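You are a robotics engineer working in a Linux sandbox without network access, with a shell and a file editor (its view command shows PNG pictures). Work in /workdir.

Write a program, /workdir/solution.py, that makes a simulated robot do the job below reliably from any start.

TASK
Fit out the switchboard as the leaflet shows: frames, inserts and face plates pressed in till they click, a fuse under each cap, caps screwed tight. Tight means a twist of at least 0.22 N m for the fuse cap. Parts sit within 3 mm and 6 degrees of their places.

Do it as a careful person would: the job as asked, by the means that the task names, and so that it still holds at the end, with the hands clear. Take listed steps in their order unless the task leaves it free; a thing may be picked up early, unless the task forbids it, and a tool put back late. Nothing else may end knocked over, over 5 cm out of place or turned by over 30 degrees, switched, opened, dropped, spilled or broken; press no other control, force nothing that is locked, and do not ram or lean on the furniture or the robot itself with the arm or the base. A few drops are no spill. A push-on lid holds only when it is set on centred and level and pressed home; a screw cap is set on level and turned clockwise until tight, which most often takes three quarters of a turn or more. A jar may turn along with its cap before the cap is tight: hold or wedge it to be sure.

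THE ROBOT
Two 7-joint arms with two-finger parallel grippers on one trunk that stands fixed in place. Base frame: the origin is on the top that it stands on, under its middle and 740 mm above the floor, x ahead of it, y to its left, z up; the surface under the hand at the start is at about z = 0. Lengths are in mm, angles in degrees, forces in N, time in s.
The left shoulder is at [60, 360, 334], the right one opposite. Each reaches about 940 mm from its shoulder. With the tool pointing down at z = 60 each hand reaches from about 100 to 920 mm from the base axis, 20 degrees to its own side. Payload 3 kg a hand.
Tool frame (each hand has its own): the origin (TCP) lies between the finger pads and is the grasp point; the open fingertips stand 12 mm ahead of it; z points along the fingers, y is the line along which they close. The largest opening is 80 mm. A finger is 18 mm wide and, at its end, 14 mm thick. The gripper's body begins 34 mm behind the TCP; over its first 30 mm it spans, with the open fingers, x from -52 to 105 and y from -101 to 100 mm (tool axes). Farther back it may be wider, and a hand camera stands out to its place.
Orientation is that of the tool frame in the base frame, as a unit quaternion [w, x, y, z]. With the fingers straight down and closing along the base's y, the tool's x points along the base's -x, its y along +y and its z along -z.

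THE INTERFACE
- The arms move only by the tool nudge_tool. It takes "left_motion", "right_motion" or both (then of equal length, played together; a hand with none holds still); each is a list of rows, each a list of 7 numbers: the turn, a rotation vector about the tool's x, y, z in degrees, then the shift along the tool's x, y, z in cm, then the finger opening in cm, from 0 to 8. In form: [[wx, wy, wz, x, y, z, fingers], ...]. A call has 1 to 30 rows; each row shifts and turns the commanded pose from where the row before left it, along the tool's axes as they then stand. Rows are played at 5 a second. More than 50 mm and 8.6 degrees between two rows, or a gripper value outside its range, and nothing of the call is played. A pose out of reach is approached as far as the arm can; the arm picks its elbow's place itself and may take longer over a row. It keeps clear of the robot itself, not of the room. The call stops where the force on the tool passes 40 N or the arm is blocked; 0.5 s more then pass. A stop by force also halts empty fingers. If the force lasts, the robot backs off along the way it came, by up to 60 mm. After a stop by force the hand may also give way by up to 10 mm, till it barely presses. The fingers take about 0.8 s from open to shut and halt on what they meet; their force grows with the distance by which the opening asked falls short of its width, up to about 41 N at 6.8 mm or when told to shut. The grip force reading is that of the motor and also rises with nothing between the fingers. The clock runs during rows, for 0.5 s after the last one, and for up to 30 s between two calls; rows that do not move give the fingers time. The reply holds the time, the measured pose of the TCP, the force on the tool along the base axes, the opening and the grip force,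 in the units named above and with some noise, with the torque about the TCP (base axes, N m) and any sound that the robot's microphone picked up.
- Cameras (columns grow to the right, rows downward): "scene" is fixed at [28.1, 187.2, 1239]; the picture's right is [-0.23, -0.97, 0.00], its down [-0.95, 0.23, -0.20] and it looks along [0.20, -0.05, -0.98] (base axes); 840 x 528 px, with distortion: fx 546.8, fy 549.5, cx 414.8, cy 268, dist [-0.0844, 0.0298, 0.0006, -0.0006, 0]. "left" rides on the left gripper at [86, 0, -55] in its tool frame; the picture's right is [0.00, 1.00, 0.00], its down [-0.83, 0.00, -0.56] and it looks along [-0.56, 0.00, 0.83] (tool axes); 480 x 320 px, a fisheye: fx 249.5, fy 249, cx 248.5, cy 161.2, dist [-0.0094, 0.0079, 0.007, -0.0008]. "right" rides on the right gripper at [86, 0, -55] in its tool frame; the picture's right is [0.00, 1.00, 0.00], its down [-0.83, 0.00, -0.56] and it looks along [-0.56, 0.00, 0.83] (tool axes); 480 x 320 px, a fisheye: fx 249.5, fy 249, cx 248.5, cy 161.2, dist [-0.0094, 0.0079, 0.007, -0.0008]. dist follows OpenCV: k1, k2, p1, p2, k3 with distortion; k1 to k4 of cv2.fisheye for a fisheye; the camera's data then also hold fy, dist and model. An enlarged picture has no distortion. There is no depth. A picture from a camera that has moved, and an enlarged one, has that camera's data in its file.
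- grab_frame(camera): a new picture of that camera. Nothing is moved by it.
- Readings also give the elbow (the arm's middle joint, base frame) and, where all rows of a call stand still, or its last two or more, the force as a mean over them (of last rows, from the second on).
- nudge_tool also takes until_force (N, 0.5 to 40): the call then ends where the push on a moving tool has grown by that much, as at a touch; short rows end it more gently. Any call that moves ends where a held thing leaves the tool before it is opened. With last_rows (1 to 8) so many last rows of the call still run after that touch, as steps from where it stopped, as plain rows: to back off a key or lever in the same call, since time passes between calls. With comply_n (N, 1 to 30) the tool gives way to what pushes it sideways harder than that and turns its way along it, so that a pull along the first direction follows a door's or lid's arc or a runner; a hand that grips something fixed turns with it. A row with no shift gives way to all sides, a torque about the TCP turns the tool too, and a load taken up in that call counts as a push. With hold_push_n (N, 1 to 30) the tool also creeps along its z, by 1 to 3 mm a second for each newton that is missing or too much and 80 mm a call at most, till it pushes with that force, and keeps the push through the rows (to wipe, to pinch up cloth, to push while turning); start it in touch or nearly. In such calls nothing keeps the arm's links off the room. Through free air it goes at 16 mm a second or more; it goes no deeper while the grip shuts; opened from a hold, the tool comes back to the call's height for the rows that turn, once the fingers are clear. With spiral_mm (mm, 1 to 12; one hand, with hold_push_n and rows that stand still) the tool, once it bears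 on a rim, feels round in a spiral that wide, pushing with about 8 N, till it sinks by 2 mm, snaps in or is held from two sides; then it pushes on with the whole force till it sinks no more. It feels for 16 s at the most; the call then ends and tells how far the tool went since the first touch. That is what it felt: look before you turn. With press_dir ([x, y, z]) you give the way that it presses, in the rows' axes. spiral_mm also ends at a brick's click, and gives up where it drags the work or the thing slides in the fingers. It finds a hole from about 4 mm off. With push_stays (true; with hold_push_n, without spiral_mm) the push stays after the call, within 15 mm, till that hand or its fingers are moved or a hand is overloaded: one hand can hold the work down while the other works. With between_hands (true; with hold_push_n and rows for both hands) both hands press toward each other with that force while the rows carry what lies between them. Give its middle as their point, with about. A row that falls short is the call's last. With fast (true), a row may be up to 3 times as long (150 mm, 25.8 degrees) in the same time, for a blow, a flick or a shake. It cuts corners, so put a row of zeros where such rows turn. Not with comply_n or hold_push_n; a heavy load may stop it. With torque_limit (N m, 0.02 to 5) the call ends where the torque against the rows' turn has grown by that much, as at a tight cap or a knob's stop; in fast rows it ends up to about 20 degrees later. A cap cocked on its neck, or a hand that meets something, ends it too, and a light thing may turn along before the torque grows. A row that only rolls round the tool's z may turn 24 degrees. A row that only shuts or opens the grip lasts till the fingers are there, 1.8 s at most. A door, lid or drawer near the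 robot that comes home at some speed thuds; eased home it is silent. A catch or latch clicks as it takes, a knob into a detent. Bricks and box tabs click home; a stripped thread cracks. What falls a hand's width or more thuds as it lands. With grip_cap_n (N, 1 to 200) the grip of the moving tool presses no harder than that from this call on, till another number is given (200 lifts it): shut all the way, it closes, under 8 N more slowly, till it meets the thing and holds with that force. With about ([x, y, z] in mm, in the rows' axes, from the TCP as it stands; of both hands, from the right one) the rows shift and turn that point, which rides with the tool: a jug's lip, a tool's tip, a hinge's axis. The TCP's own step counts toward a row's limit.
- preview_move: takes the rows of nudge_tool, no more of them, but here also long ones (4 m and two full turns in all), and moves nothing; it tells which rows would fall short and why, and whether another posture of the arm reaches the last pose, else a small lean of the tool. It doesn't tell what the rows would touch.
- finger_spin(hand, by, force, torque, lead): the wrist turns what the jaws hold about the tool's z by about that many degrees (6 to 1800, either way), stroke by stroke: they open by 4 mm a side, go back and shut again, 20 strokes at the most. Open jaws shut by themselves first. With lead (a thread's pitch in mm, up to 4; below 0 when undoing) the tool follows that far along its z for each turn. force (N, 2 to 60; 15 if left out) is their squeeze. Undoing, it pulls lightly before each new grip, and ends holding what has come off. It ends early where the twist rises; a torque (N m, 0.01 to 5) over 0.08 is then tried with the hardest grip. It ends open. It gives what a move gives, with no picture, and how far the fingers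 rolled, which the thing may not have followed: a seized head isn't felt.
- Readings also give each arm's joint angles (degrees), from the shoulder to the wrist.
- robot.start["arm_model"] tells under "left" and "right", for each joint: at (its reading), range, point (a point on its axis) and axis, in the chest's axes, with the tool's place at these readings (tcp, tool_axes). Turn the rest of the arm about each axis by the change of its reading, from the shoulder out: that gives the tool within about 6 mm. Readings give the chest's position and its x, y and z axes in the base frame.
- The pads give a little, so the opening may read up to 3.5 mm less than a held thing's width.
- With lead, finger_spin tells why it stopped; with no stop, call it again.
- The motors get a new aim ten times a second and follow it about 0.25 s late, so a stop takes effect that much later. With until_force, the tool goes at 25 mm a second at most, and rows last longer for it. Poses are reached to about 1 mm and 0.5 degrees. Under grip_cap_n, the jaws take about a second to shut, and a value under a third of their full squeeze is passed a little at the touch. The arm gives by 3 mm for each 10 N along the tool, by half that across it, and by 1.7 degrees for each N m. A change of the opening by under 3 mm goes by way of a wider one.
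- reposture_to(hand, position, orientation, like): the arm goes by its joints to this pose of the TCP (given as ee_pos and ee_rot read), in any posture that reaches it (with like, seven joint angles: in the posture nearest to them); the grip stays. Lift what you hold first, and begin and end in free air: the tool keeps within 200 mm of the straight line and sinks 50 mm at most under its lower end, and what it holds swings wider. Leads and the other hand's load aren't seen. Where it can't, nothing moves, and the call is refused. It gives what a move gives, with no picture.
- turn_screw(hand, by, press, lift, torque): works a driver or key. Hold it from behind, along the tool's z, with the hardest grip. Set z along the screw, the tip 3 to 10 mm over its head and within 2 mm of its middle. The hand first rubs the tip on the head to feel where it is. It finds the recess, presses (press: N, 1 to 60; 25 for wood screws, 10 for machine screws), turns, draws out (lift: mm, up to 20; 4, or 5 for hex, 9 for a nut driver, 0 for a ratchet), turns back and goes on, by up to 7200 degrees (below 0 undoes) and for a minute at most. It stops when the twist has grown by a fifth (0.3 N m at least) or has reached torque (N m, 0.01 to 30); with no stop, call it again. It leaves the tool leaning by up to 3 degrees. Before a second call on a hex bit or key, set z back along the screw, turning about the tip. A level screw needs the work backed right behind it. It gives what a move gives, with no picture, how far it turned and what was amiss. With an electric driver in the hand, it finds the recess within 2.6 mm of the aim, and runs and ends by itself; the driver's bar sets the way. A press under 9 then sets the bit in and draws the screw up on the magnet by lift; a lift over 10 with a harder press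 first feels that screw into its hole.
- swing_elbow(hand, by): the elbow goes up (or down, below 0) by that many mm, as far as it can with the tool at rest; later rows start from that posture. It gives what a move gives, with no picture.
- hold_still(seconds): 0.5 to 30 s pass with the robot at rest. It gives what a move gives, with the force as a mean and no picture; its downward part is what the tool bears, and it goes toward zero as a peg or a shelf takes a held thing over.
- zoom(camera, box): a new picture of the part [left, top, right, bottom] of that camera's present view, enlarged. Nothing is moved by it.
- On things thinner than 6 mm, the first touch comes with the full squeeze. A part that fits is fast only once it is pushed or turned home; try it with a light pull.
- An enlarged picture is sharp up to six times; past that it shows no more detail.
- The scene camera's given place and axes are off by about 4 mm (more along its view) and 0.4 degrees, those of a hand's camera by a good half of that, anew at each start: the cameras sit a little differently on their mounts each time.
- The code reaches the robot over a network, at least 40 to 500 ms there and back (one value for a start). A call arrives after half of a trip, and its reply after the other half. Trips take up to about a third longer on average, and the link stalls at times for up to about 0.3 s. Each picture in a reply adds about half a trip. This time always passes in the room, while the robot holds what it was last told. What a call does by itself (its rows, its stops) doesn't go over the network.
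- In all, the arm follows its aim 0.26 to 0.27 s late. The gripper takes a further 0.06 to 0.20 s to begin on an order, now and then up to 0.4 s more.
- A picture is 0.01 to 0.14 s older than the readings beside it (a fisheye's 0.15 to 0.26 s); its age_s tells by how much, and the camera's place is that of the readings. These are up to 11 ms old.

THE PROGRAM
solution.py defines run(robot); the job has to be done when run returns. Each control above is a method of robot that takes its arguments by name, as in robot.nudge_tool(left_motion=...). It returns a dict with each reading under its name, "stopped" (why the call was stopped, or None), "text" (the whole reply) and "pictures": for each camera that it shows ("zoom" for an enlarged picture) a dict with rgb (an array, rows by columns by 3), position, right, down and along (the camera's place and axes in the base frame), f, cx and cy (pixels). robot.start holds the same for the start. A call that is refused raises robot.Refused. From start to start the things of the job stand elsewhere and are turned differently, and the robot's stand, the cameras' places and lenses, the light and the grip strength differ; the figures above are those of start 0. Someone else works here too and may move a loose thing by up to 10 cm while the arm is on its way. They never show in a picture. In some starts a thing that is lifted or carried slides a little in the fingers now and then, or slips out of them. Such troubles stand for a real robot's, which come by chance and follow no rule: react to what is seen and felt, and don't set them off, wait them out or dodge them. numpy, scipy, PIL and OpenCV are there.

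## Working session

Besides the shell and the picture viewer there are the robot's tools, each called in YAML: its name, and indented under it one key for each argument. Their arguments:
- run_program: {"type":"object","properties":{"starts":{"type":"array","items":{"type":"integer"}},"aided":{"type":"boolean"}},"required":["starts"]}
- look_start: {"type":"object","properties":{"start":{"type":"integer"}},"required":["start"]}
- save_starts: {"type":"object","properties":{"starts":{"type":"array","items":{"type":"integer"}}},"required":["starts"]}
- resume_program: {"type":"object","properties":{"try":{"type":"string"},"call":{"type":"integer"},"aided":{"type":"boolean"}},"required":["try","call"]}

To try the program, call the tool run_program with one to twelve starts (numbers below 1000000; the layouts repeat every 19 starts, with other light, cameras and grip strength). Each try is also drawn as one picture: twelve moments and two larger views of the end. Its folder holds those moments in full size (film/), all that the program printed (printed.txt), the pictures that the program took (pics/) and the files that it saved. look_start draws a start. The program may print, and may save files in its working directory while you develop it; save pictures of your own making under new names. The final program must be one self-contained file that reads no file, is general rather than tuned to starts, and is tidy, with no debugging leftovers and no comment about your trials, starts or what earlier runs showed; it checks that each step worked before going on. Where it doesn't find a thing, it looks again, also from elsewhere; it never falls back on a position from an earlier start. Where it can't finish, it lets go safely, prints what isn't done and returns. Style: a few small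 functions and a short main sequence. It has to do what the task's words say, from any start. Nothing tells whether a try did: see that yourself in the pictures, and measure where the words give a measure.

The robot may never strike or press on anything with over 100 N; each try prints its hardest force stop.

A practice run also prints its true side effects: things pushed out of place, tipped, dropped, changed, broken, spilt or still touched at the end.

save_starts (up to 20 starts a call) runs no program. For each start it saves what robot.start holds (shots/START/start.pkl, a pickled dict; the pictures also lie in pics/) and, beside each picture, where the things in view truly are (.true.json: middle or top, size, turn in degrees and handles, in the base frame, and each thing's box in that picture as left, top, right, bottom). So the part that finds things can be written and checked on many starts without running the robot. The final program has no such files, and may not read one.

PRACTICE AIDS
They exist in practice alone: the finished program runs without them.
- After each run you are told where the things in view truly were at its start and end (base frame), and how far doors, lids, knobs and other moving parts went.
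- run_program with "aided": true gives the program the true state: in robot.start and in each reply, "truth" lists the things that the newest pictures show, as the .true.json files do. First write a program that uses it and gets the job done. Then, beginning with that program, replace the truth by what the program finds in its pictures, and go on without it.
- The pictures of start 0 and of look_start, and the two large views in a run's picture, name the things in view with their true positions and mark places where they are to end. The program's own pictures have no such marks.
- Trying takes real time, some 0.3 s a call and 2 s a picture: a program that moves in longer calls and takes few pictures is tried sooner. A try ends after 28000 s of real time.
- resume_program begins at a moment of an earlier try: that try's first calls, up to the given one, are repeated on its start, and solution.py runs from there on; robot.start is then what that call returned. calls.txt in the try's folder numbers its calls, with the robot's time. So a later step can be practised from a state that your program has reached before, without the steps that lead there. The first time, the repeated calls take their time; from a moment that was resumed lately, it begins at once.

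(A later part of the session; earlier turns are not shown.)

```bash
cd /workdir; cat dev/src/d_*.py dev/src/e_*.py
```

```text
# ---------------------------------------------------------------- finding things by their footprints

class Picture:
    """An enlarged (distortion-free) picture. fix is the camera's offset from where it is said to be."""

    def __init__(self, data, fix, fingers, wood=None):
        self.said = move(*data['position'])
        self.said[:3, :3] = Rotation.from_matrix(np.stack([data['right'], data['down'], data['along']], 1)).as_matrix()
        self.fix, self.fingers = fix, fingers
        self.focal, self.centre = data['f'], np.array([data['cx'], data['cy']]) - .5
        rgb = cv2.GaussianBlur(data['rgb'].astype(np.float32), (0, 0), .8)
        self.shade, self.blurs = np.sqrt(rgb) * 16, {}
        r, g, b = np.moveaxis(np.log(rgb + 8), -1, 0)
        tint = np.stack([r - g, g - b], -1)
        if wood is None:
            middle = self.plan(tint, np.arange(200, 600, 4.), np.arange(-400, 400, 4.), 0)
            wood = np.median(middle[(middle > [.03, .2]).all(-1)], 0)
        alike = np.linalg.norm(tint - wood, axis=-1) < .07
        self.wood = np.median(tint[alike], 0) if alike.mean() > .1 else wood
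        red, yellow = unit(self.wood)
        strength, hue = (tint - self.wood) @ [red, yellow], (tint - self.wood) @ [yellow, -red]
        odd = np.hypot(hue / np.where(hue > 0, .1, .22), strength / np.where(strength < 0, .16, .3))
        light, weight = (r + g + b) / 3, (odd < .7) + np.float32(1e-4)
        bright = (light - cv2.blur(light * weight, (161, 161)) / cv2.blur(weight, (161, 161))).clip(0)
        odd = np.hypot(odd / (cv2.dilate(odd, np.ones((7, 7))) / 2.5).clip(1), bright / .42)
        self.colour = np.stack([strength, hue, light], -1).astype(np.float32)
        self.table = (2.5 - 2 * odd).clip(0, 1).astype(np.float32)
        self.red = ((hue - .03) / .04).clip(0, 1).astype(np.float32)
        self.blue = ((-.5 - strength) * 8 + .5).clip(0, 1).astype(np.float32)

    def slopes(self, sigma):
        """The products of the picture's slopes (xx, xy, yy) at this blur."""
        if sigma not in self.blurs:
            gx, gy = np.gradient(cv2.GaussianBlur(self.shade, (0, 0), sigma) * (sigma + 1), axis=(1, 0))
            self.blurs[sigma] = np.stack([dot(gx, gx), dot(gx, gy), dot(gy, gy)], -1)
        return self.blurs[sigma]

    @property
    def pose(self):
        return self.said @ self.fix

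    def project(self, points):
        ray = apply(inv(self.pose), points)
        return ray[..., :2] / ray[..., 2:].clip(1) * self.focal + self.centre

    def holds(self, points):
        pixels = self.project(points)
        return ((pixels > 6) & (pixels < np.array(self.shade.shape[1::-1]) - 7)).all(-1)

    def shows(self, points):
        """Whether points are in the picture and not behind the fingers."""
        return self.holds(points) & (self.at(self.cover([self.fingers]), points) < .5)

    @staticmethod
    def sample(image, pixels):
        pixels = pixels.astype(np.float32)
        return cv2.remap(image, pixels[..., 0], pixels[..., 1], cv2.INTER_LINEAR)

    def at(self, image, points):
        pixels = self.project(points).reshape(len(points), -1, 2)
        return self.sample(image, pixels).reshape(points.shape[:-1] + image.shape[2:])

    def cover(self, things):
        """An image that is 1 where these things are."""
        image = np.zeros_like(self.table)
        for thing in things:
            for p in solids(thing.shape):
                corners = apply(thing.pose, bounds((p,)))
                if apply(inv(self.pose), corners)[:, 2].min() > 5:
                    cv2.fillConvexPoly(image, cv2.convexHull(self.project(corners).astype(np.int32)), 1)
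        return cv2.dilate(image, np.ones((9, 9)))

    def plan(self, image, x, y, z):
        """An image of this picture laid out on the level z, with x down its rows and y along them."""
        return self.at(image, np.stack(np.broadcast_arrays(x[:, None], y, z), -1))


@lru_cache(None)
def stencil(footprint, step, yaw, rim):
    """Weights that give the mean of a plan round a footprint less its mean on it."""
    half = int((np.linalg.norm(bounds(footprint)[:, :2], axis=1).max() + rim + 2 * step) / step)
    ticks = np.arange(-half, half + 1) * step
    points = np.stack(np.broadcast_arrays(ticks[:, None], ticks, 0.), -1)
    tall, points = [p._replace(bottom=-999, top=999) for p in footprint], apply(move(rz=-yaw), points)
    inside, away = (-depth(tall, points) / step + .2).clip(0, 1), depth(tall[:1], points) - 1.5
    around = (away / step + .5).clip(0, 1) * ((rim - away) / step + .5).clip(0, 1)
    return (around / around.sum() - inside / inside.sum()).astype(np.float32)


def match_footprint(footprint, bare, x, y, yaws, least=.5, rim=5):
    """Poses where a footprint is covered and bare table lies round it, as (score, pose), best first."""
    best, turn = np.zeros_like(bare), np.zeros_like(bare)
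    for yaw in yaws:
        score = cv2.filter2D(bare, -1, stencil(footprint, round(x[1] - x[0]), yaw, rim))
        turn[score > best] = yaw
        best = np.maximum(best, score)
    peaks = np.argwhere((best == cv2.dilate(best, np.ones((11, 11)))) & (best > least))
    return sorted(((best[i, j], move(x[i], y[j], rz=turn[i, j])) for i, j in peaks), key=lambda m: -m[0])


# ---------------------------------------------------------------- measuring things by their edges

@lru_cache(None)
def rims(shape):
    """Points on a shape's level edges, their directions, and a point of free air beside each."""
    found = []
    for p in shape:
        step = np.clip(min(p.length, p.width) / 14, 1.5, 4)
        for z, inward in ((p.top, -.5), (p.bottom, .5))[:1 if p.hole else 2]:
            points, normals = outline(p, z, step)
            free = lambda out, up: depth(shape, points + out * normals + [0, 0, up]) > 0
            flush = free(.5, -inward) & ~free(-.5, -inward) & (not p.painted)
            real = free(.5, inward) & ~free(-.5, inward) & ~flush
            found.append(np.stack([points, np.cross(normals, [0, 0, 1]), points + .3 * normals + [0, 0, .3]])[:, real])
    return np.concatenate(found, 1)


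def flanks(shape, eye):
    """The same for the upright edges that bound each prism as it is seen from the eye."""
    found = []
    for p in (p for p in solids(shape) if not p.painted):
        points, normals = outline(p, 0, .3)
        ray, middle = unit(points[:, :2] - eye[:2]), [p.x, p.y] - eye[:2]
        bearing = ray[:, 0] * middle[1] - ray[:, 1] * middle[0]
        if depth([p._replace(bottom=-999, top=999)], eye) > 0:
            for k, z in product((bearing.argmin(), bearing.argmax()), np.arange(p.bottom + 2, p.top - 1, 2)):
                found.append([points[k] + [0, 0, z], [0, 0, 1], points[k] + .3 * normals[k] + [0, 0, z]])
    return np.reshape(found, (-1, 3, 3)).swapaxes(0, 1)


class Sight:
    """The edges of a thing that a picture can show, with other things in the way."""

    def __init__(self, picture, thing, others=()):
        eye = picture.pose[:3, 3]
        points, ways, air = np.concatenate([rims(thing.shape), flanks(thing.shape, unmove(inv(thing.pose) @ picture.pose)[:3])], 1)
        pixels, shown = picture.project(apply(thing.pose, points)), picture.holds(apply(thing.pose, points))
        air = apply(thing.pose, air[shown])[:, None]
        rays = air + unit(eye - air) * np.geomspace(1, 130, 50)[:, None]
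        shown[shown] = np.min([t.distance(rays, 3.).min(1) for t in (thing, picture.fingers, *others)], 0) > .05
        self.picture, self.points = picture, points[shown]
        self.along = unit(picture.project(apply(thing.pose, points + .1 * ways)) - pixels)[shown]
        self.across = self.along[:, ::-1] * [1, -1]
        self.scale = picture.focal / np.median(apply(inv(picture.pose) @ thing.pose, self.points)[:, 2]) if shown.any() else 1.

    def pixels(self, poses):
        return self.picture.project(apply(poses, self.points))

    def support(self, poses, blur):
        """How much of the edges the picture bears out (0 to 1), with the thing at each of these poses."""
        some = slice(None, None, len(self.points) // 160 + 1)
        slopes = self.picture.slopes(max(round(blur * self.scale * 2) / 2, .5))
        xx, xy, yy = np.moveaxis(self.picture.at(slopes, apply(poses, self.points[some])), -1, 0)
        nx, ny = self.across[some].T.astype(np.float32)
        across = np.sqrt((xx * nx * nx + 2 * xy * nx * ny + yy * ny * ny).clip(0))
        return (across / (np.sqrt(xx + yy) + 6) * across / np.sqrt(xx + yy + 1e-6)).mean(-1)

    def match(self, pose, reach):
        """For each edge point the nearest clear edge within reach, in pixels, and its weight."""
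        pixels, span = self.pixels(pose), max(2., reach * self.scale)
        ticks = np.arange(-np.ceil(span) - 1, np.ceil(span) + 1.1, .5)
        lines = pixels[:, None] + ticks[:, None] * self.across[:, None]
        profile = sum(self.picture.sample(self.picture.shade, lines + k * self.along[:, None]) for k in (-2, 0, 2)) / 3
        slope, ticks = np.linalg.norm(profile[:, 2:] - profile[:, :-2], axis=2), ticks[2:-2]
        before, here, after = slope[:, :-2], slope[:, 1:-1], slope[:, 2:]
        merit = np.sqrt(here) * (here >= np.maximum(before, after)) * np.exp(-(ticks / span) ** 2)
        best = np.arange(len(pixels)), merit.argmax(1)
        a, b, c = before[best], here[best], after[best]
        offset = ticks[best[1]] + .25 * ((a - c) / np.minimum(a - 2 * b + c, -1e-6)).clip(-1, 1)
        return pixels + offset[:, None] * self.across, (merit[best] > 0) * np.minimum(1, b / 10)


def search(sight, pose, pivot, span, step):
    """The best pose on a grid that reaches span (shifts, then turns, about the pivot's axes) to both sides."""
    local = inv(pivot) @ pose
    size = np.linalg.norm(apply(local, sight.points), axis=1).max()
    steps = [step] * 3 + [np.degrees(step / size)] * 3
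    axes = [np.linspace(-s, s, 2 * int(np.ceil(s / d)) + 1) if s >= 1 else [0] for s, d in zip(span, steps)]
    poses = pivot @ move(*np.array(list(product(*axes))).T) @ local
    return poses[sight.support(poses, step / 2).argmax()]


def settle(sights, poses, pivot, spread):
    """The move of things as a group, expected within spread about the pivot, that lays their edges on the picture's."""
    x, motion = np.zeros(6), lambda x: pivot @ move(*x) @ inv(pivot)
    for reach in (1.5, 1., .6, .6):
        matches = [sight.match(motion(x) @ pose, reach) for sight, pose in zip(sights, poses)]

        def misses(x):
            return np.concatenate([dot(s.pixels(motion(x) @ pose) - pixels, s.across) / s.scale * weight / (reach / 3)
                                   for s, pose, (pixels, weight) in zip(sights, poses, matches)])

        for _ in range(3):
            miss = misses(x)
            slopes = np.array([(misses(x + d) - miss) / 1e-3 for d in np.eye(6) * 1e-3])
            trust, pull = .2 / (1 + miss ** 2), 1 / np.square(spread).clip(1e-4)
            x = x - np.linalg.solve(slopes * trust @ slopes.T + np.diag(pull), slopes @ (trust * miss) + pull * x)
    return motion(x)


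def measure(picture, thing, others, pivot, span):
    """Where a thing is, within span of where it was thought to be, and how well the picture bears that out."""
    pose, span = thing.pose, np.array(span)
    for step, limit in ((np.clip(span[0] / 4, .8, 2), span), (.8, np.minimum(span, 2.4))):
        sight = Sight(picture, Thing(thing.shape, pose), others)
        if len(sight.points) < 12:
            return thing.pose, 0.
        pose = search(sight, pose, pivot, limit, step)
    pose = settle([sight], [pose], pivot, np.minimum(span, 2)) @ pose
    return pose, sight.support(pose[None], .3)[0]
# ---------------------------------------------------------------- keeping track of the room

def overlap(a, b):
    """Whether two things stand over the same bit of table."""
    sunk = lambda a, b: Thing(solids(b.shape), b.pose).distance(a.points * [1, 1, 0] + [0, 0, 5]).min()
    return np.linalg.norm(a.middle - b.middle) < 140 and min(sunk(a, b), sunk(b, a)) < -2


def colour_of(picture, part):
    face = bounds(part.shape)[-1] * {'frame': (.85, .5, .8), 'plate': (.8, .5, 1)}.get(part.kind, (.5, .7, 1))
    on_top = lambda xs, ys: picture.at(picture.colour, apply(part.pose, np.array(list(product(xs, ys, face[2:])))))
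    strength, hue, light = np.median(on_top(face[0] * np.array([1, -1]), face[1] * np.array([1, .8, -.8, -1])), 0)
    if part.kind == 'fuse':
        light = picture.at(picture.colour, apply(part.pose, np.outer((10, 26, 36), (0, 0, 1))))[:, 2].max()
    holes = on_top([0], np.r_[-12:-6, 7:13])[:, 2].mean()
    groove = on_top([0], (-5, -4, 4, 5))[:, 2].mean() - on_top([0], np.arange(-1.6, 1.7, .2))[:, 2].min()
    around = np.vstack([ring(*part.middle[:2], np.hypot(*face[:2]) + away) for away in (25, 35, 45)])
    around = around[picture.at(picture.table, around) > .8]
    wood = np.median(picture.at(picture.colour, around)[:, 2]) if len(around) > 5 else -np.inf
    close = np.linalg.norm(picture.pose[:3, 3] - part.middle) < picture.focal / 2.5
    return Colour(strength, hue, light - wood, light - holes, groove if close else None)


def spot(picture, x, y, reach):
    """All that has the footprint of a part within reach of a point of the table."""
    for rest in RESTS:
        face = rest.footprint[0]
        bare = 1 - picture.red if rest.kind == 'stand' else np.maximum(picture.table, picture.blue)
        step = int(np.clip(min(face.length, face.width) / 8, 2, 4))
        ticks = np.arange(-reach - face.length, reach + face.length, step)
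        plan = np.maximum(*(picture.plan(bare, x + ticks, y + ticks, z) for z in (face.bottom, face.top)))
        yaws = (0,) if face.length == 2 * face.radius else range(0, 180, 10 if face.length > 60 else 15)
        for score, pose in match_footprint(rest.footprint, plan, x + ticks, y + ticks, yaws):
            if abs(pose[:2, 3] - [x, y]).max() < reach:
                yield Part(SHAPES[rest.kind], pose @ rest.pose, rest.kind, score)


def slack(part, shift, turn):
    """The pivot and the span for measuring a part that rests on the table."""
    return move(*part.middle), (shift, shift, 0, 0, 0, 0 if part.round and part.upright else turn)


def confirm(picture, part, screens):
    """Check a footprint against the picture's edges and take its colour; False if it is hidden or no part."""
    rays = np.linspace(part.corners, picture.pose[:3, 3], 150)
    if (not picture.holds(part.corners).all() or picture.fingers.distance(rays).min() < 0
            or any(screen.distance(rays.mean(1)).min() < 2 for screen in screens)):
        return False
    sight = Sight(picture, part)
    part.pose = search(sight, part.pose, *slack(part, 4, 9), 1.)
    part.score *= sight.support(part.pose[None], .5)[0]
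    part.colour = colour_of(picture, part)
    return part.score > .35 and (part.kind != 'fuse' or part.colour.light > -.3)


class Room:
    """All that stands on and round the table. Hands travel above the level floor.

    trail lists the places where parts were last had or seen, mishaps the tool poses of grasps that failed.
    stray is a part that may lie any way up, views show the board without it, clicked tells whether it was heard to click.
    """

    def __init__(self):
        self.fixed = [Thing(MAST), *(Thing(ARM_FOOT, MIRROR[side] @ move(*FOOT)) for side in MIRROR)]
        self.loose, self.fitted, self.board, self.table, self.floor = [], [], None, None, LEAFLET[-1].top
        self.trail, self.mishaps, self.stray, self.views, self.clicked = [], [], None, [], False

    def __iter__(self):
        return iter(self.fixed + self.fitted + self.loose)

    def find_table(self, pictures):
        """Find the table's corners; walls may stand behind its far edge and beside its left one."""
        x, y = np.arange(-100, 1100, 5.), np.arange(-1200, 1200, 5.)
        top = np.max([p.plan(p.table, x, y, 0) for p in pictures], 0) > .5
        rows, columns = np.nonzero(cv2.morphologyEx(top.astype(np.uint8), cv2.MORPH_OPEN, np.ones((11, 11))))
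        if len(rows) < top.size / 8:
            raise Trouble('the table is not to be seen')
        self.table = np.array([[x[0], y[columns.min()]], [x[rows.max()], y[columns.max()]]])
        far, left = self.table[1] + 20
        self.fixed += [Thing(WALL, move(far)), Thing(WALL, move(0, left, rz=90))]

    def find_furniture(self, pictures):
        """Find the board and the leaflet; False if the pictures do not show both."""
        x, y = (np.arange(low, high, 4.) for low, high in self.table.T)
        blue = np.max([p.plan(p.blue, x, y, 12) for p in pictures], 0)
        bare = np.max([p.plan(p.table, x, y, 3) for p in pictures], 0)
        base = (BOARD[0], *(p._replace(hole=True) for p in solids(BOARD) if p.bottom == 12))
        boards = match_footprint(base, 1 - blue, x, y, range(0, 360, 3), .3, 12)
        leaflets = match_footprint(LEAFLET[:1], bare, x, y, range(-44, 45, 2), .3, 20)
        if boards and leaflets:
            board = Thing(BOARD, boards[0][1])
            picture = max(pictures, key=lambda p: len(Sight(p, board).points))
            board.pose = measure(picture, board, (), board.pose, (12, 16, 0, 0, 0, 2))[0]
            self.board, self.floor = board, SHAPES['cap'][-1].top
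            self.fixed += [board, Thing(tuple(p._replace(length=p.length + 12, width=p.width + 12) for p in LEAFLET), leaflets[0][1])]
        return self.board is not None

    def has_place_for(self, part):
        foot = part.middle * [1, 1, 0]
        return (((foot[:2] > self.table[0]) & (foot[:2] < self.table[1])).all()
                and min(thing.distance(foot) for thing in self.fixed) > 2)

    def update(self, picture, x, y, reach):
        """Note the loose parts that a picture shows round a point, forget those that are gone, and return the former."""
        self.loose = [p for p in self.loose if picture.at(picture.table, p.points).mean() < .9 or p.kind == 'stand']
        seen = []
        for part in filter(self.has_place_for, spot(picture, x, y, reach)):
            if confirm(picture, part, [p for p in seen if part.kind == 'fuse' != p.kind and p.score > .45]):
                seen.append(part)
        rank = lambda part: part.score + bounds(part.shape)[-1, 1] / 100 + .1 * (not part.upright)
        for part in sorted(seen, key=rank, reverse=True):
            rivals = [p for p in self.loose if overlap(p, part)]
            for twin in (p for p in rivals if p.kind == part.kind and np.linalg.norm(p.middle - part.middle) < 8):
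                twin.colour = part.colour = twin.colour.merge(part.colour)
                part.failures = twin.failures
            if all(rank(part) > rank(p) - .2 * (p.kind == part.kind and p not in seen) for p in rivals):
                self.loose = [p for p in self.loose if p not in rivals] + [part]
        return [part for part in seen if part in self.loose]

    def gap(self, thing):
        """Least distance between a thing and all in the room."""
        points = thing.points
        parts = [part for part in self.fitted + self.loose if cdist(part.pose[None, :3, 3], points).min() < 100]
        return min(points[:, 2].min() + 1, *(other.distance(points, 20.).min() for other in self.fixed + parts),
                   *(thing.distance(part.points, 20.).min() for part in parts))


# ---------------------------------------------------------------- finding a part that lies any way up

def climb(merit, poses, shape, steps, tries):
    """Better each of some poses of a shape by random moves of these sizes; returns them and their merits."""
    middle, each = move(*bounds(shape).mean(0)), np.arange(len(poses))
    scale = np.repeat([1, 80 / np.linalg.norm(np.ptp(bounds(shape), axis=0))], 3)
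    for step in steps:
        moves = random.normal(0, step * scale, (tries, len(poses), 6)) * (np.arange(tries) > 0)[:, None, None]
        trials = poses @ middle @ move(*moves.reshape(-1, 6).T).reshape(tries, -1, 4, 4) @ inv(middle)
        merits = merit(trials.reshape(-1, 4, 4)).reshape(tries, -1)
        poses = trials[merits.argmax(0), each]
    return poses, merits.max(0)


def evidence(room, picture, earlier, points):
    """A picture's vote for (1) or against (-1) something new at each point, and its weight; given an earlier one or none."""
    bareness = lambda picture: picture.at(np.maximum(picture.table, picture.blue), points)
    new, weight, bare = 1, 1 - picture.at(picture.cover(room), points), bareness(picture)
    if earlier and (shown := earlier.shows(points) & picture.shows(points)).any():
        low, high = (earlier.at(f(earlier.shade, np.ones((3, 3))), points) for f in (cv2.erode, cv2.dilate))
        now = picture.at(picture.shade, points)
        now *= np.median((low + high)[shown] / (2 * now[shown] + 1e-3), 0)
        change = (np.linalg.norm(now - now.clip(low, high), axis=-1) / 12 - .6).clip(-.4, 1)
        new, weight, bare = np.where(shown, [change, np.ones_like(weight), bare * bareness(earlier)], np.broadcast_arrays(new, weight, bare))
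    return np.array([new * weight * (1 - bare) - bare, np.maximum(weight, bare)]) * picture.shows(points)


def rough_poses(room, shape, pairs, x, y, reach):
    """Poses, the best first, in which a shape rests on the room and just fills the space where something new shows."""
    corner, step = np.array([x - reach, y - reach, -6]), 3. if reach > 90 else 2.
    grid = corner + np.moveaxis(np.mgrid[:2 * reach:step, :2 * reach:step, :120:step], 0, -1)
    lookup = lambda volume, points, order=1: map_coordinates(volume, np.moveaxis(points - corner, -1, 0) / step, order=order, mode='nearest')
    clear = np.min([grid[..., 2], *(thing.distance(grid, 6.) for thing in room)], 0)
    votes = 0
    for picture, earlier in pairs:
        way = unit(picture.pose[:3, 3] - grid)
        unhidden = np.all([lookup(clear, grid + k * way, 0) > -1 for k in np.geomspace(1, 60, 14)], 0)
        votes = votes + gaussian_filter(evidence(room, picture, earlier, grid) * unhidden, (0, .5, .5, .5))
    new = (votes[0] / (votes[1] + 1)).clip(0)
    odds = (new - .25).clip(0) ** 2 * ((grid[..., :2] > room.table[0] + 30) & (grid[..., :2] < room.table[1] - 30)).all(-1)
    if odds.sum() < .1:
        return []
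    box = bounds(shape)[[0, -1]]
    points = random.uniform(box[0] - 9, box[1] + 9, (9000, 3))
    body = np.vstack([points[depth(shape, points) < 0][:60], random.permutation(cloud(shape))[:60]])
    shell = points[abs(depth(solids(shape), points) - 7) < 2][:50]

    def merit(poses):
        points = apply(poses, body)
        vote, weight = (lookup(volume, points).mean(1) for volume in votes)
        gap = lookup(clear, points).min(1)
        return (vote / (weight + 1) - lookup(new, apply(poses, shell)).mean(1)
                - np.maximum(-gap, gap - 3).clip(0) / 20 - abs(points[..., 2].mean(1)) / 600)

    size = np.ptp(box, axis=0).max()
    lean = random.choice([0, 0, 90 if size < 60 else 0, 180], 400)
    starts = grid.reshape(-1, 3)[random.choice(odds.size, 400, p=odds.ravel() / odds.sum())]
    poses = move(*starts.T, rz=random.uniform(0, 360, 400)) @ move(rx=lean) @ move(rz=random.choice([0, 90], 400))
    poses, merits = climb(merit, poses @ move(*-box.mean(0)), shape, np.geomspace(size / 6, .6, 40), 6)
    return [poses[k] for k in np.argsort(-merits) if merits[k] > .12]


def fit_edges(room, shape, pose, pictures):
    """The pose near a given one that best lays a shape's edges on those of several pictures, and their support."""
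    for blur in (1.2, .5):
        sights = [Sight(picture, Thing(shape, pose), [room.board, *room.fitted]) for picture in pictures]
        sights = [sight for sight in sights if len(sight.points) > 10]
        if len(sights) < 2:
            return pose, 0.
        merit = lambda poses: np.mean([sight.support(poses, blur) for sight in sights], 0)
        (pose,), (support,) = climb(merit, pose[None], shape, blur * np.geomspace(1.5, .4, 6), 80)
    return pose, support


def locate(room, shape, pairs, x, y, reach):
    """The pose of a shape within reach of a point, from pairs of a picture and an earlier one or none; or None."""
    middle, pictures, found = move(*bounds(shape).mean(0)), [picture for picture, _ in pairs], [(None, .52)]
    rolls = middle @ move(rx=[0, 0, 90, 180, 270, 0, 0, 0], ry=[0, 0, 0, 0, 0, 90, 180, 270]) @ inv(middle)
    alike = lambda a, b: abs(depth(shape, apply(inv(a) @ b, cloud(shape)))).max() < 3 and a[:3, 2] @ b[:3, 2] > 0
    best = lambda fits: max(fits, key=lambda fit: fit[1])
    for _ in range(3):
        poses = []
        for pose in rough_poses(room, shape, pairs, x, y, reach) if best(found)[1] < .67 else ():
            if len(poses) < 12 and not any(alike(other, pose) for other in poses):
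                poses.append(pose)
        if not poses:
            break
        pose, _ = best(fit_edges(room, shape, pose, pictures) for pose in poses)
        found += [fit_edges(room, shape, pose @ roll, pictures) for roll in rolls]
    return best(found)[0]
```

```bash
cd /workdir; cat dev/src/f_*.py dev/src/g_*.py
```

```text
# ---------------------------------------------------------------- moving an arm

TRAVEL_GAP = 14
CAP_TORQUE = .3


class Arm:
    """One arm with its gripper and camera. While it works, the other one is parked."""

    def __init__(self, robot, side, room):
        self.robot, self.side, self.room, self.other = robot, side, room, None
        self.opening, self.load, self.camera_fix, self.wood = 80., None, move(), None
        self.way, self.dead_ends = [], [np.full(7, np.inf)]
        self.read(robot.start)
        self.aim = self.tool

    def read(self, reply):
        w, x, y, z = reply[self.side + '_ee_rot']
        self.tool = move(*reply[self.side + '_ee_pos'], *Rotation.from_quat([x, y, z, w]).as_rotvec(degrees=True))
        self.joints = np.array(reply[self.side + '_joint angles'])
        self.width, self.force = reply[self.side + '_grip_width'], reply[self.side + '_contact_force']
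        self.room.clicked |= any('heard' in line and 'snap' in line for line in reply['text'].splitlines())
        return reply

    @property
    def parked(self):
        return abs(self.joints - PARKED).max() < 15

    def neighbour(self):
        """The other arm's hand and balls, as they will stand when this arm moves."""
        tool, balls = forward(self.other.side, PARKED if self.parked else self.other.joints)
        return Thing(hand(80), tool), balls

    def hand_gap(self, tools):
        """Least distance of the hand and its load from all else, at each of these tool poses."""
        points = cloud(hand(round(self.width)))
        points = apply(tools, points if self.load is None else np.vstack([points, self.load.points]))
        other_hand, other_balls = self.neighbour()
        gaps = [thing.distance(points) for thing in (*self.room, other_hand)]
        gaps.append((cdist(points.reshape(-1, 3), other_balls) - BALLS[:, 4] - 3).min(1).reshape(gaps[0].shape))
        return np.min([*gaps, 10 + (points[..., 2] - self.room.floor) / 3], (0, -1))

    def link_gap(self, q):
        """Least distance of the links from the room, the other arm and their own hand, for each posture."""
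        tools, balls = forward(self.side, q)
        other_hand, other_balls = self.neighbour()
        radii, apart = BALLS[:, 4], lambda a, b: np.linalg.norm(a[..., None, :] - b[..., None, :, :], axis=-1)
        gaps = [thing.distance(balls, 100.) for thing in (*self.room.fixed, other_hand)]
        room = np.min([*gaps, balls[..., 2] - 36, (apart(balls, other_balls) - radii - 3).min(-1)], 0) - radii
        wrist = apart(balls[:, 13:], balls[:, :7]) - radii[13:, None] - radii[:7]
        gripper = depth(hand(80), apply(inv(tools), balls[:, :13])) - radii[:13]
        column = apply(MIRROR[self.other.side], FOOT + np.outer((60, 120, 180), (0, 0, 1)))
        aloof = depth(hand(80)[4:], apply(inv(tools), column)) - 100
        return np.min([room[:, 4:].min(1), wrist.min((1, 2)), gripper.min(1), aloof.min(1)], 0)

    def reach(self, first, *later):
        """The easiest clear posture for a tool pose from which the later ones are reached too, as (cost, posture)."""
        q = postures(self.side, first)
        q = q[cdist(q, self.dead_ends).min(1) > 30]
        if len(q) and (first[0, 3] > 55 or abs(first[1, 3]) > abs(FOOT[1])):
            gap = self.link_gap(q)
            cost = strain(q) + (30 - gap).clip(0) * .3 + np.linalg.norm(q - self.joints, axis=1) / (50 if self.load else 150)
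            for k in [k for k in np.argsort(cost) if gap[k] > 4][:24:4]:
                chain = [nearest(self.side, tool, q[k]) for tool in later]
                if all(c is not None and self.link_gap(c[None])[0] > 4 for c in chain):
                    return cost[k] + sum(strain(c) - strain(q[k]) for c in chain) / 2 + 2 * self.parked, q[k]
        return np.inf, None

    def travel_gap(self, q):
        return np.minimum(self.link_gap(q), self.hand_gap(forward(self.side, q)[0]))

    def waypoints(self, goal, count):
        """Postures to go by: near the straight line to the goal, its ends swung round, the last way, and some at random."""
        line = np.linspace(self.joints, goal, 5)
        tools = forward(self.side, line)[0]
        tools[:, :3, 3] = np.linspace(*tools[[0, -1], :3, 3], 5)
        near = [nearest(self.side, move(x, 0, z) @ tool, q)
                for tool, q in zip(tools, line) for x, z in product((0, -70, 70), (0, 50, 120, 200))]
        astray = line[random.choice([0, 0, 1, 2, 3, 4, 4], count)] + random.normal(0, random.uniform(3, 35, (count, 1)), (count, 7))
        swung = [np.r_[q1, q[1:]] for q in line[[0, -1]] for q1 in (*line[:, 0], 0, q[0] - 25, q[0] + 25)]
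        return [*(q for q in near if q is not None), *self.way, PARKED, *np.clip([*swung, *astray], LOW + 6, HIGH - 6)]

    def route(self, goal, count):
        """Postures that lead to the goal by straight, clear moves of the joints, low if there is a load; or None."""
        nodes = np.array([self.joints, goal, *self.waypoints(goal, count)])
        need = self.travel_gap(nodes)
        keep = (need > TRAVEL_GAP) | (np.arange(len(nodes)) < 2)
        nodes, need = nodes[keep], need[keep].clip(None, TRAVEL_GAP + 3) - 3
        height = forward(self.side, nodes)[0][:, 2, 3] * (self.load is not None)
        cost, tested = cdist(nodes, nodes) + 30 + abs(height[:, None] - height) / 2, set()
        for _ in range(100 + 2 * count):
            length, before = shortest_path(cost, indices=1, return_predecessors=True)
            if np.isinf(length[0]):
                return None
            path = [0]
            while path[-1] != 1:
                path.append(before[path[-1]])
            legs = [leg for leg in zip(path, path[1:]) if leg not in tested]
            if not legs:
                return list(nodes[path])
            a, b = max(legs, key=lambda leg: leg[1] == 1)
            tested.add((a, b))
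            steps = int(abs(nodes[a] - nodes[b]).max() / 2.5) + 3
            if (self.travel_gap(np.linspace(nodes[a], nodes[b], steps)) < np.linspace(need[a], need[b], steps)).any():
                cost[a, b] = cost[b, a] = 0

    def travel(self, goal):
        """Go to a posture by a clear way."""
        if self.parked:
            self.other.park()
        way = self.route(goal, 30) or self.route(goal, 150)
        if way is None:
            self.dead_ends.append(goal)
            raise Trouble(f'no clear way for the {self.side} arm')
        self.way = way
        for a, b in zip(way, way[1:]):
            self.swing(a, b)

    def swing(self, a, b):
        """Move the joints straight from one posture to another, in halves if the leg is long or refused."""
        span = abs(b - a).max()
        if span < 15:
            self.go(forward(self.side, b)[0], b)
        elif span > 80 or not self.reposture(forward(self.side, b)[0], b):
            self.swing(a, (a + b) / 2)
            self.swing((a + b) / 2, b)

    def park(self):
        if not self.parked:
            self.travel(PARKED)

    def reposture(self, tool, like):
        """Go to a tool pose by the joints; False if the robot refuses."""
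        x, y, z, w = Rotation.from_matrix(tool[:3, :3]).as_quat().tolist()
        try:
            stopped = self.read(self.robot.reposture_to(
                hand=self.side, position=tool[:3, 3].tolist(), orientation=[w, x, y, z], like=like.tolist()))['stopped']
        except self.robot.Refused:
            return False
        self.aim = self.tool if stopped else tool
        self.check_load(stopped)
        if stopped:
            raise Trouble(f'the {self.side} arm was stopped: {stopped}')
        return True

    def go(self, tool, like=None):
        """Go to a tool pose nearby: by the joints, which is more exact, or else by rows."""
        if not self.reposture(tool, self.joints if like is None else like):
            if self.glide(tool, 8.) or np.linalg.norm(unmove(inv(self.tool) @ tool)) > 4:
                raise Trouble(f'the {self.side} arm fell short of a pose')

    def check_load(self, stopped):
        if self.load and (self.width < 6 or 'left the tool' in (stopped or '')):
            self.room.stray = self.let_go()
            raise Trouble(f'the {self.room.stray.name} slipped out of the fingers')

    def let_go(self):
        part, self.load = self.load, None
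        part.pose = self.tool @ part.pose
        self.room.trail.append(part.middle[:2])
        self.grip(self.width + 8)
        return part

    def follow(self, tools, **options):
        """Move through these tool poses, a row for each; True if the move was cut short."""
        tools = np.array([self.aim, *tools])
        rows = [[*row[3:], *row[:3] / 10, self.opening / 10] for row in map(unmove, inv(tools[:-1]) @ tools[1:])]
        reply = self.read(self.robot.nudge_tool(**{self.side + '_motion': np.array(rows).tolist()}, **options))
        self.aim = self.tool if reply['stopped'] or 'hold_push_n' in options else tools[-1]
        self.check_load(reply['stopped'])
        return bool(reply['stopped'])

    def glide(self, tool, step=20., **options):
        """Move straight to a tool pose by rows of at most step mm; True if the move was cut short."""
        change = unmove(inv(self.aim) @ tool)
        count = int(np.clip(np.ceil(max(np.linalg.norm(change[:3]) / step, np.linalg.norm(change[3:]) / 5)), 1, 30))
        return self.follow(self.aim @ move(*np.linspace(change / count, change, count).T), **options)

    def rise(self, height):
        self.glide(move(z=height) @ self.aim)

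    def lower(self, level, force, step=1.):
        """Move down until the TCP is at this level or the hand meets this force; how far above the level it ends."""
        self.glide(move(z=level - self.aim[2, 3]) @ self.aim, step, until_force=force)
        return self.tool[2, 3] - level

    def feel(self, force):
        """Feel round for the way in."""
        self.follow([self.aim] * 5, hold_push_n=force, spiral_mm=3)

    def press(self, force):
        self.follow([self.aim] * 12, hold_push_n=force, comply_n=2)

    def spin(self, by):
        """Turn a cap on its thread; True if it got tight."""
        reply = self.read(self.robot.finger_spin(hand=self.side, by=by, force=20, torque=CAP_TORQUE, lead=np.sign(by) * 2.))
        self.opening, self.aim = self.width, self.tool
        return 'rose to the torque' in (reply['stopped'] or '')

    def grip(self, opening):
        opening = float(np.clip(opening, 0, 80))
        if opening != self.opening:
            self.opening = opening
            self.follow([self.aim])

    def look(self, points):
        """An enlarged picture of the part of the hand camera's view that holds these points."""
        ray = apply(inv(self.tool @ CAMERA), points)
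        pixels = 249 * np.arccos(unit(ray)[:, 2:]) * unit(ray[:, :2]) + [248, 161]
        box = np.r_[(pixels.min(0) - 6).clip(0, [440, 280]), (pixels.max(0) + 6).clip(40, [480, 320])]
        data = self.robot.zoom(camera=self.side, box=box.astype(int).tolist())['pictures']['zoom']
        return Picture(data, self.camera_fix, Thing(hand(round(self.width))[:4], self.tool), self.wood)


# ---------------------------------------------------------------- looking round

FROM_ABOVE = ((0, 0), *product((14, 28), range(0, 360, 60)))


def viewpoints(x, y, height, stances):
    """Tool poses that aim the camera at a point of the table, leaning so far to such a side, as (cost, pose, rays)."""
    for lean, side in stances:
        aside = move(x, y, rz=side) @ move(ry=lean) @ move(z=height, rz=-side)
        rays = np.linspace(np.vstack([ring(x, y, 30), ring(x, y, height / 3)]), aside[:3, 3], 20)
        for heading in range(0, 360, 60):
            tool = aside @ move(rz=heading) @ DOWN @ move(ry=22) @ move(*-CAMERA[:3, 3])
            yield abs(lean - stances[0][0]) / 4, tool, rays


def best_view(arms, x, y, height, stances):
    """The arm and the posture that see a point with the least effort and the least in the way; or None."""
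    least, best = np.inf, None
    for arm, (cost, tool, rays) in product(arms, viewpoints(x, y, height, stances)):
        if cost + 2 < least and arm.hand_gap(tool) > TRAVEL_GAP + 3:
            effort, q = arm.reach(tool)
            if cost + effort < least:
                balls = np.vstack([forward(arm.side, q)[1][:13], arm.neighbour()[1][:13]])
                gaps = [thing.distance(rays) for thing in arm.room.fixed if thing is not arm.room.board]
                gaps.append(cdist(rays.reshape(-1, 3), balls).min(1).reshape(gaps[0].shape) - 66)
                cost += effort + 25 * (np.min(gaps, (0, 1)) < 0).mean()
                if cost < least:
                    least, best = cost, (arm, q)
    return best


def look_from(arm, posture, points):
    arm.travel(posture)
    return arm.look(points)


def look_at(arms, points, height, stances):
    """A picture of some points on the table, the arm that took it and its posture; or None."""
    for _ in range(3):
        if view := best_view(arms, *points.mean(0)[:2], height, stances):
            with suppress(Trouble):
                return look_from(*view, points), *view


def look_down(arms, x, y, height, radius):
    """A picture of the table round a point, or None."""
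    view = look_at(arms, ring(x, y, radius), height, FROM_ABOVE)
    return view and view[0]


def look_round(arms, points):
    """Looks at some points from three sides."""
    sides = (list(product((36, 24), (side, side - 20, side + 20))) for side in (0, 120, 240))
    return [view for stances in sides if (view := look_at(arms, points, 380, stances))]


def calibrate(arm, board):
    """Learn how the camera sits on the hand, and just where the board is, from looks at it from all sides."""
    sights, seen = [], []
    for heading, y in ((20, -60), (90, 40), (160, 60), (225, -20), (290, -60)):
        for x, z in ((0, 170), (60, 170), (60, 240), (120, 240), (120, 310)):
            tool = board.pose @ move(x, y, z, rz=heading) @ DOWN
            q = arm.reach(tool)[1]
            if q is not None and arm.hand_gap(tool) > TRAVEL_GAP + 3:
                middle = board.pose @ move(0, y, 50)
                pose, support = measure(picture := look_from(arm, q, apply(middle, ring(0, 0, 110))), board, (), middle, (8, 8, 6, .5, .5, 1))
                if support > .45:
                    sights.append(Sight(picture, Thing(BOARD, pose)))
                    seen.append(pose)
                    break
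    if len(seen) < 3:
        raise Trouble(f'the {arm.side} camera cannot make out the board')

    def misses(x):
        placed = board.pose @ move(x[6], x[7], rz=x[8])
        return np.concatenate([x / [4, 4, 4, .4, .4, .4, 9, 9, 1] * .2] + [
            (s.pixels(s.picture.said @ inv(move(*x[:6])) @ inv(s.picture.said) @ placed) - s.pixels(pose)).ravel()
            / s.scale / np.sqrt(len(s.points) / 4) for s, pose in zip(sights, seen)])

    x = least_squares(misses, np.zeros(9)).x
    arm.camera_fix, board.pose = move(*x[:6]), board.pose @ move(x[6], x[7], rz=x[8])


def survey(arms, room):
    """Find the table, the board, the leaflet and the loose parts."""
    for arm in arms:
        arm.rise(100)
    for arm in arms:
        arm.park()
    overviews = [arm.look(ring(350, arm.tool[1, 3] * .6, 800)) for arm in arms]
    room.find_table(overviews)
    columns, views = np.linspace(*room.table[:, 1] + [200, -200], 4), []
    for arm, overview, (outer, inner) in zip(arms, overviews, (columns[:1:-1], columns[:2])):
        arm.wood = overview.wood
        for x, y in ((130, outer), (500, outer), (500, inner), (130, inner)):
            if picture := look_down([arm], x, y, 490, 260):
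                views.append((arm, picture, x, y))
    for x, y in product((320, 650), np.linspace(columns[0], columns[-1], 3)):
        if room.find_furniture([view[1] for view in views]):
            break
        if picture := look_down(arms, x, y, 520, 300):
            views.append((arms[arms[0].parked], picture, x, y))
    else:
        raise Trouble('the board and the leaflet are not to be seen')
    for arm in arms[::-1]:
        calibrate(arm, room.board)
    for arm, picture, x, y in views:
        picture.fix = arm.camera_fix
        room.update(picture, x, y, 270)


def find(arms, room, name, cost):
    """A loose part of this name, freshly seen from above; of several, that of the least cost."""
    places = [np.array(p) for p in product((0, 220, 440, 660), np.linspace(*room.table[:, 1] + [130, -130], 6))]
    for _ in range(len(places)):
        known = min((p for p in room.loose if p.name == name), key=cost, default=None)
        if known:
            (x, y), height = known.middle[:2], 350
            room.trail.append(known.middle[:2])
        else:
            places.sort(key=lambda place: -cdist([place], room.trail[-3:] or [FOOT[:2] * [1, -1]]).min())
            (x, y), height = places.pop(), 420
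        picture = look_down(arms, x, y, height, height / 2)
        seen = room.update(picture, x, y, height / 2) if picture else []
        if known in room.loose:
            room.loose.remove(known)
        seen = [p for p in seen if p.name == name and np.linalg.norm(p.middle[:2] - [x, y]) < 40]
        if seen:
            return min(seen, key=cost)
    print(f'no {name} is to be seen')


def search_round(arms, room, part, place):
    """The pose of a stray part near a place on the table, or on the board if none is given; or None."""
    if place is None:
        views, (x, y), reach = room.views, room.board.middle[:2], 200
        pairs = [(look_from(arm, posture, room.board.corners), earlier) for earlier, arm, posture in views]
    else:
        (x, y), reach = place, 160
        views = look_round(arms, ring(x, y, 190))
        pairs = [(picture, None) for picture, _, _ in views]
    size, tried = np.ptp(bounds(part.shape), axis=0).max() / 2 + 25, [np.full(3, np.inf)]
    for pose in rough_poses(room, part.shape, pairs, x, y, reach) if len(pairs) > 1 else ():
        middle = replace(part, pose=pose).middle
        if len(tried) < 3 and cdist([middle], tried).min() > size:
            tried.append(middle)
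            around = np.vstack([ring(*middle[:2], size, middle[2] + z) for z in (-20, 20)])
            closer = [(look_from(*view[1:], around), pair[1]) for view, pair in zip(views[::-1], pairs[::-1])]
            if (pose := locate(room, part.shape, closer, *middle[:2], size)) is not None:
                return pose


def recover(arms, room):
    """The stray part, looked for ever farther from where it was lost; or None."""
    part = room.stray
    room.loose = [p for p in room.loose if p is not part]
    lost = part.middle[:2]
    places = [p for p in lost + 200 * np.array(list(product(range(-2, 3), repeat=2)))
              if (p > room.table[0] - 60).all() and (p < room.table[1] + 60).all()]
    to_board = room.board.distance(np.r_[lost, 12][None], 999.)[0] - 30
    places = sorted([None, *places], key=lambda place: to_board if place is None else np.linalg.norm(place - lost))
    for place in places[:2 if part.kind == 'fuse' else None]:
        if (pose := search_round(arms, room, part, place)) is not None:
            part.pose = pose
            room.loose.append(part)
            return part
    room.stray = None
```

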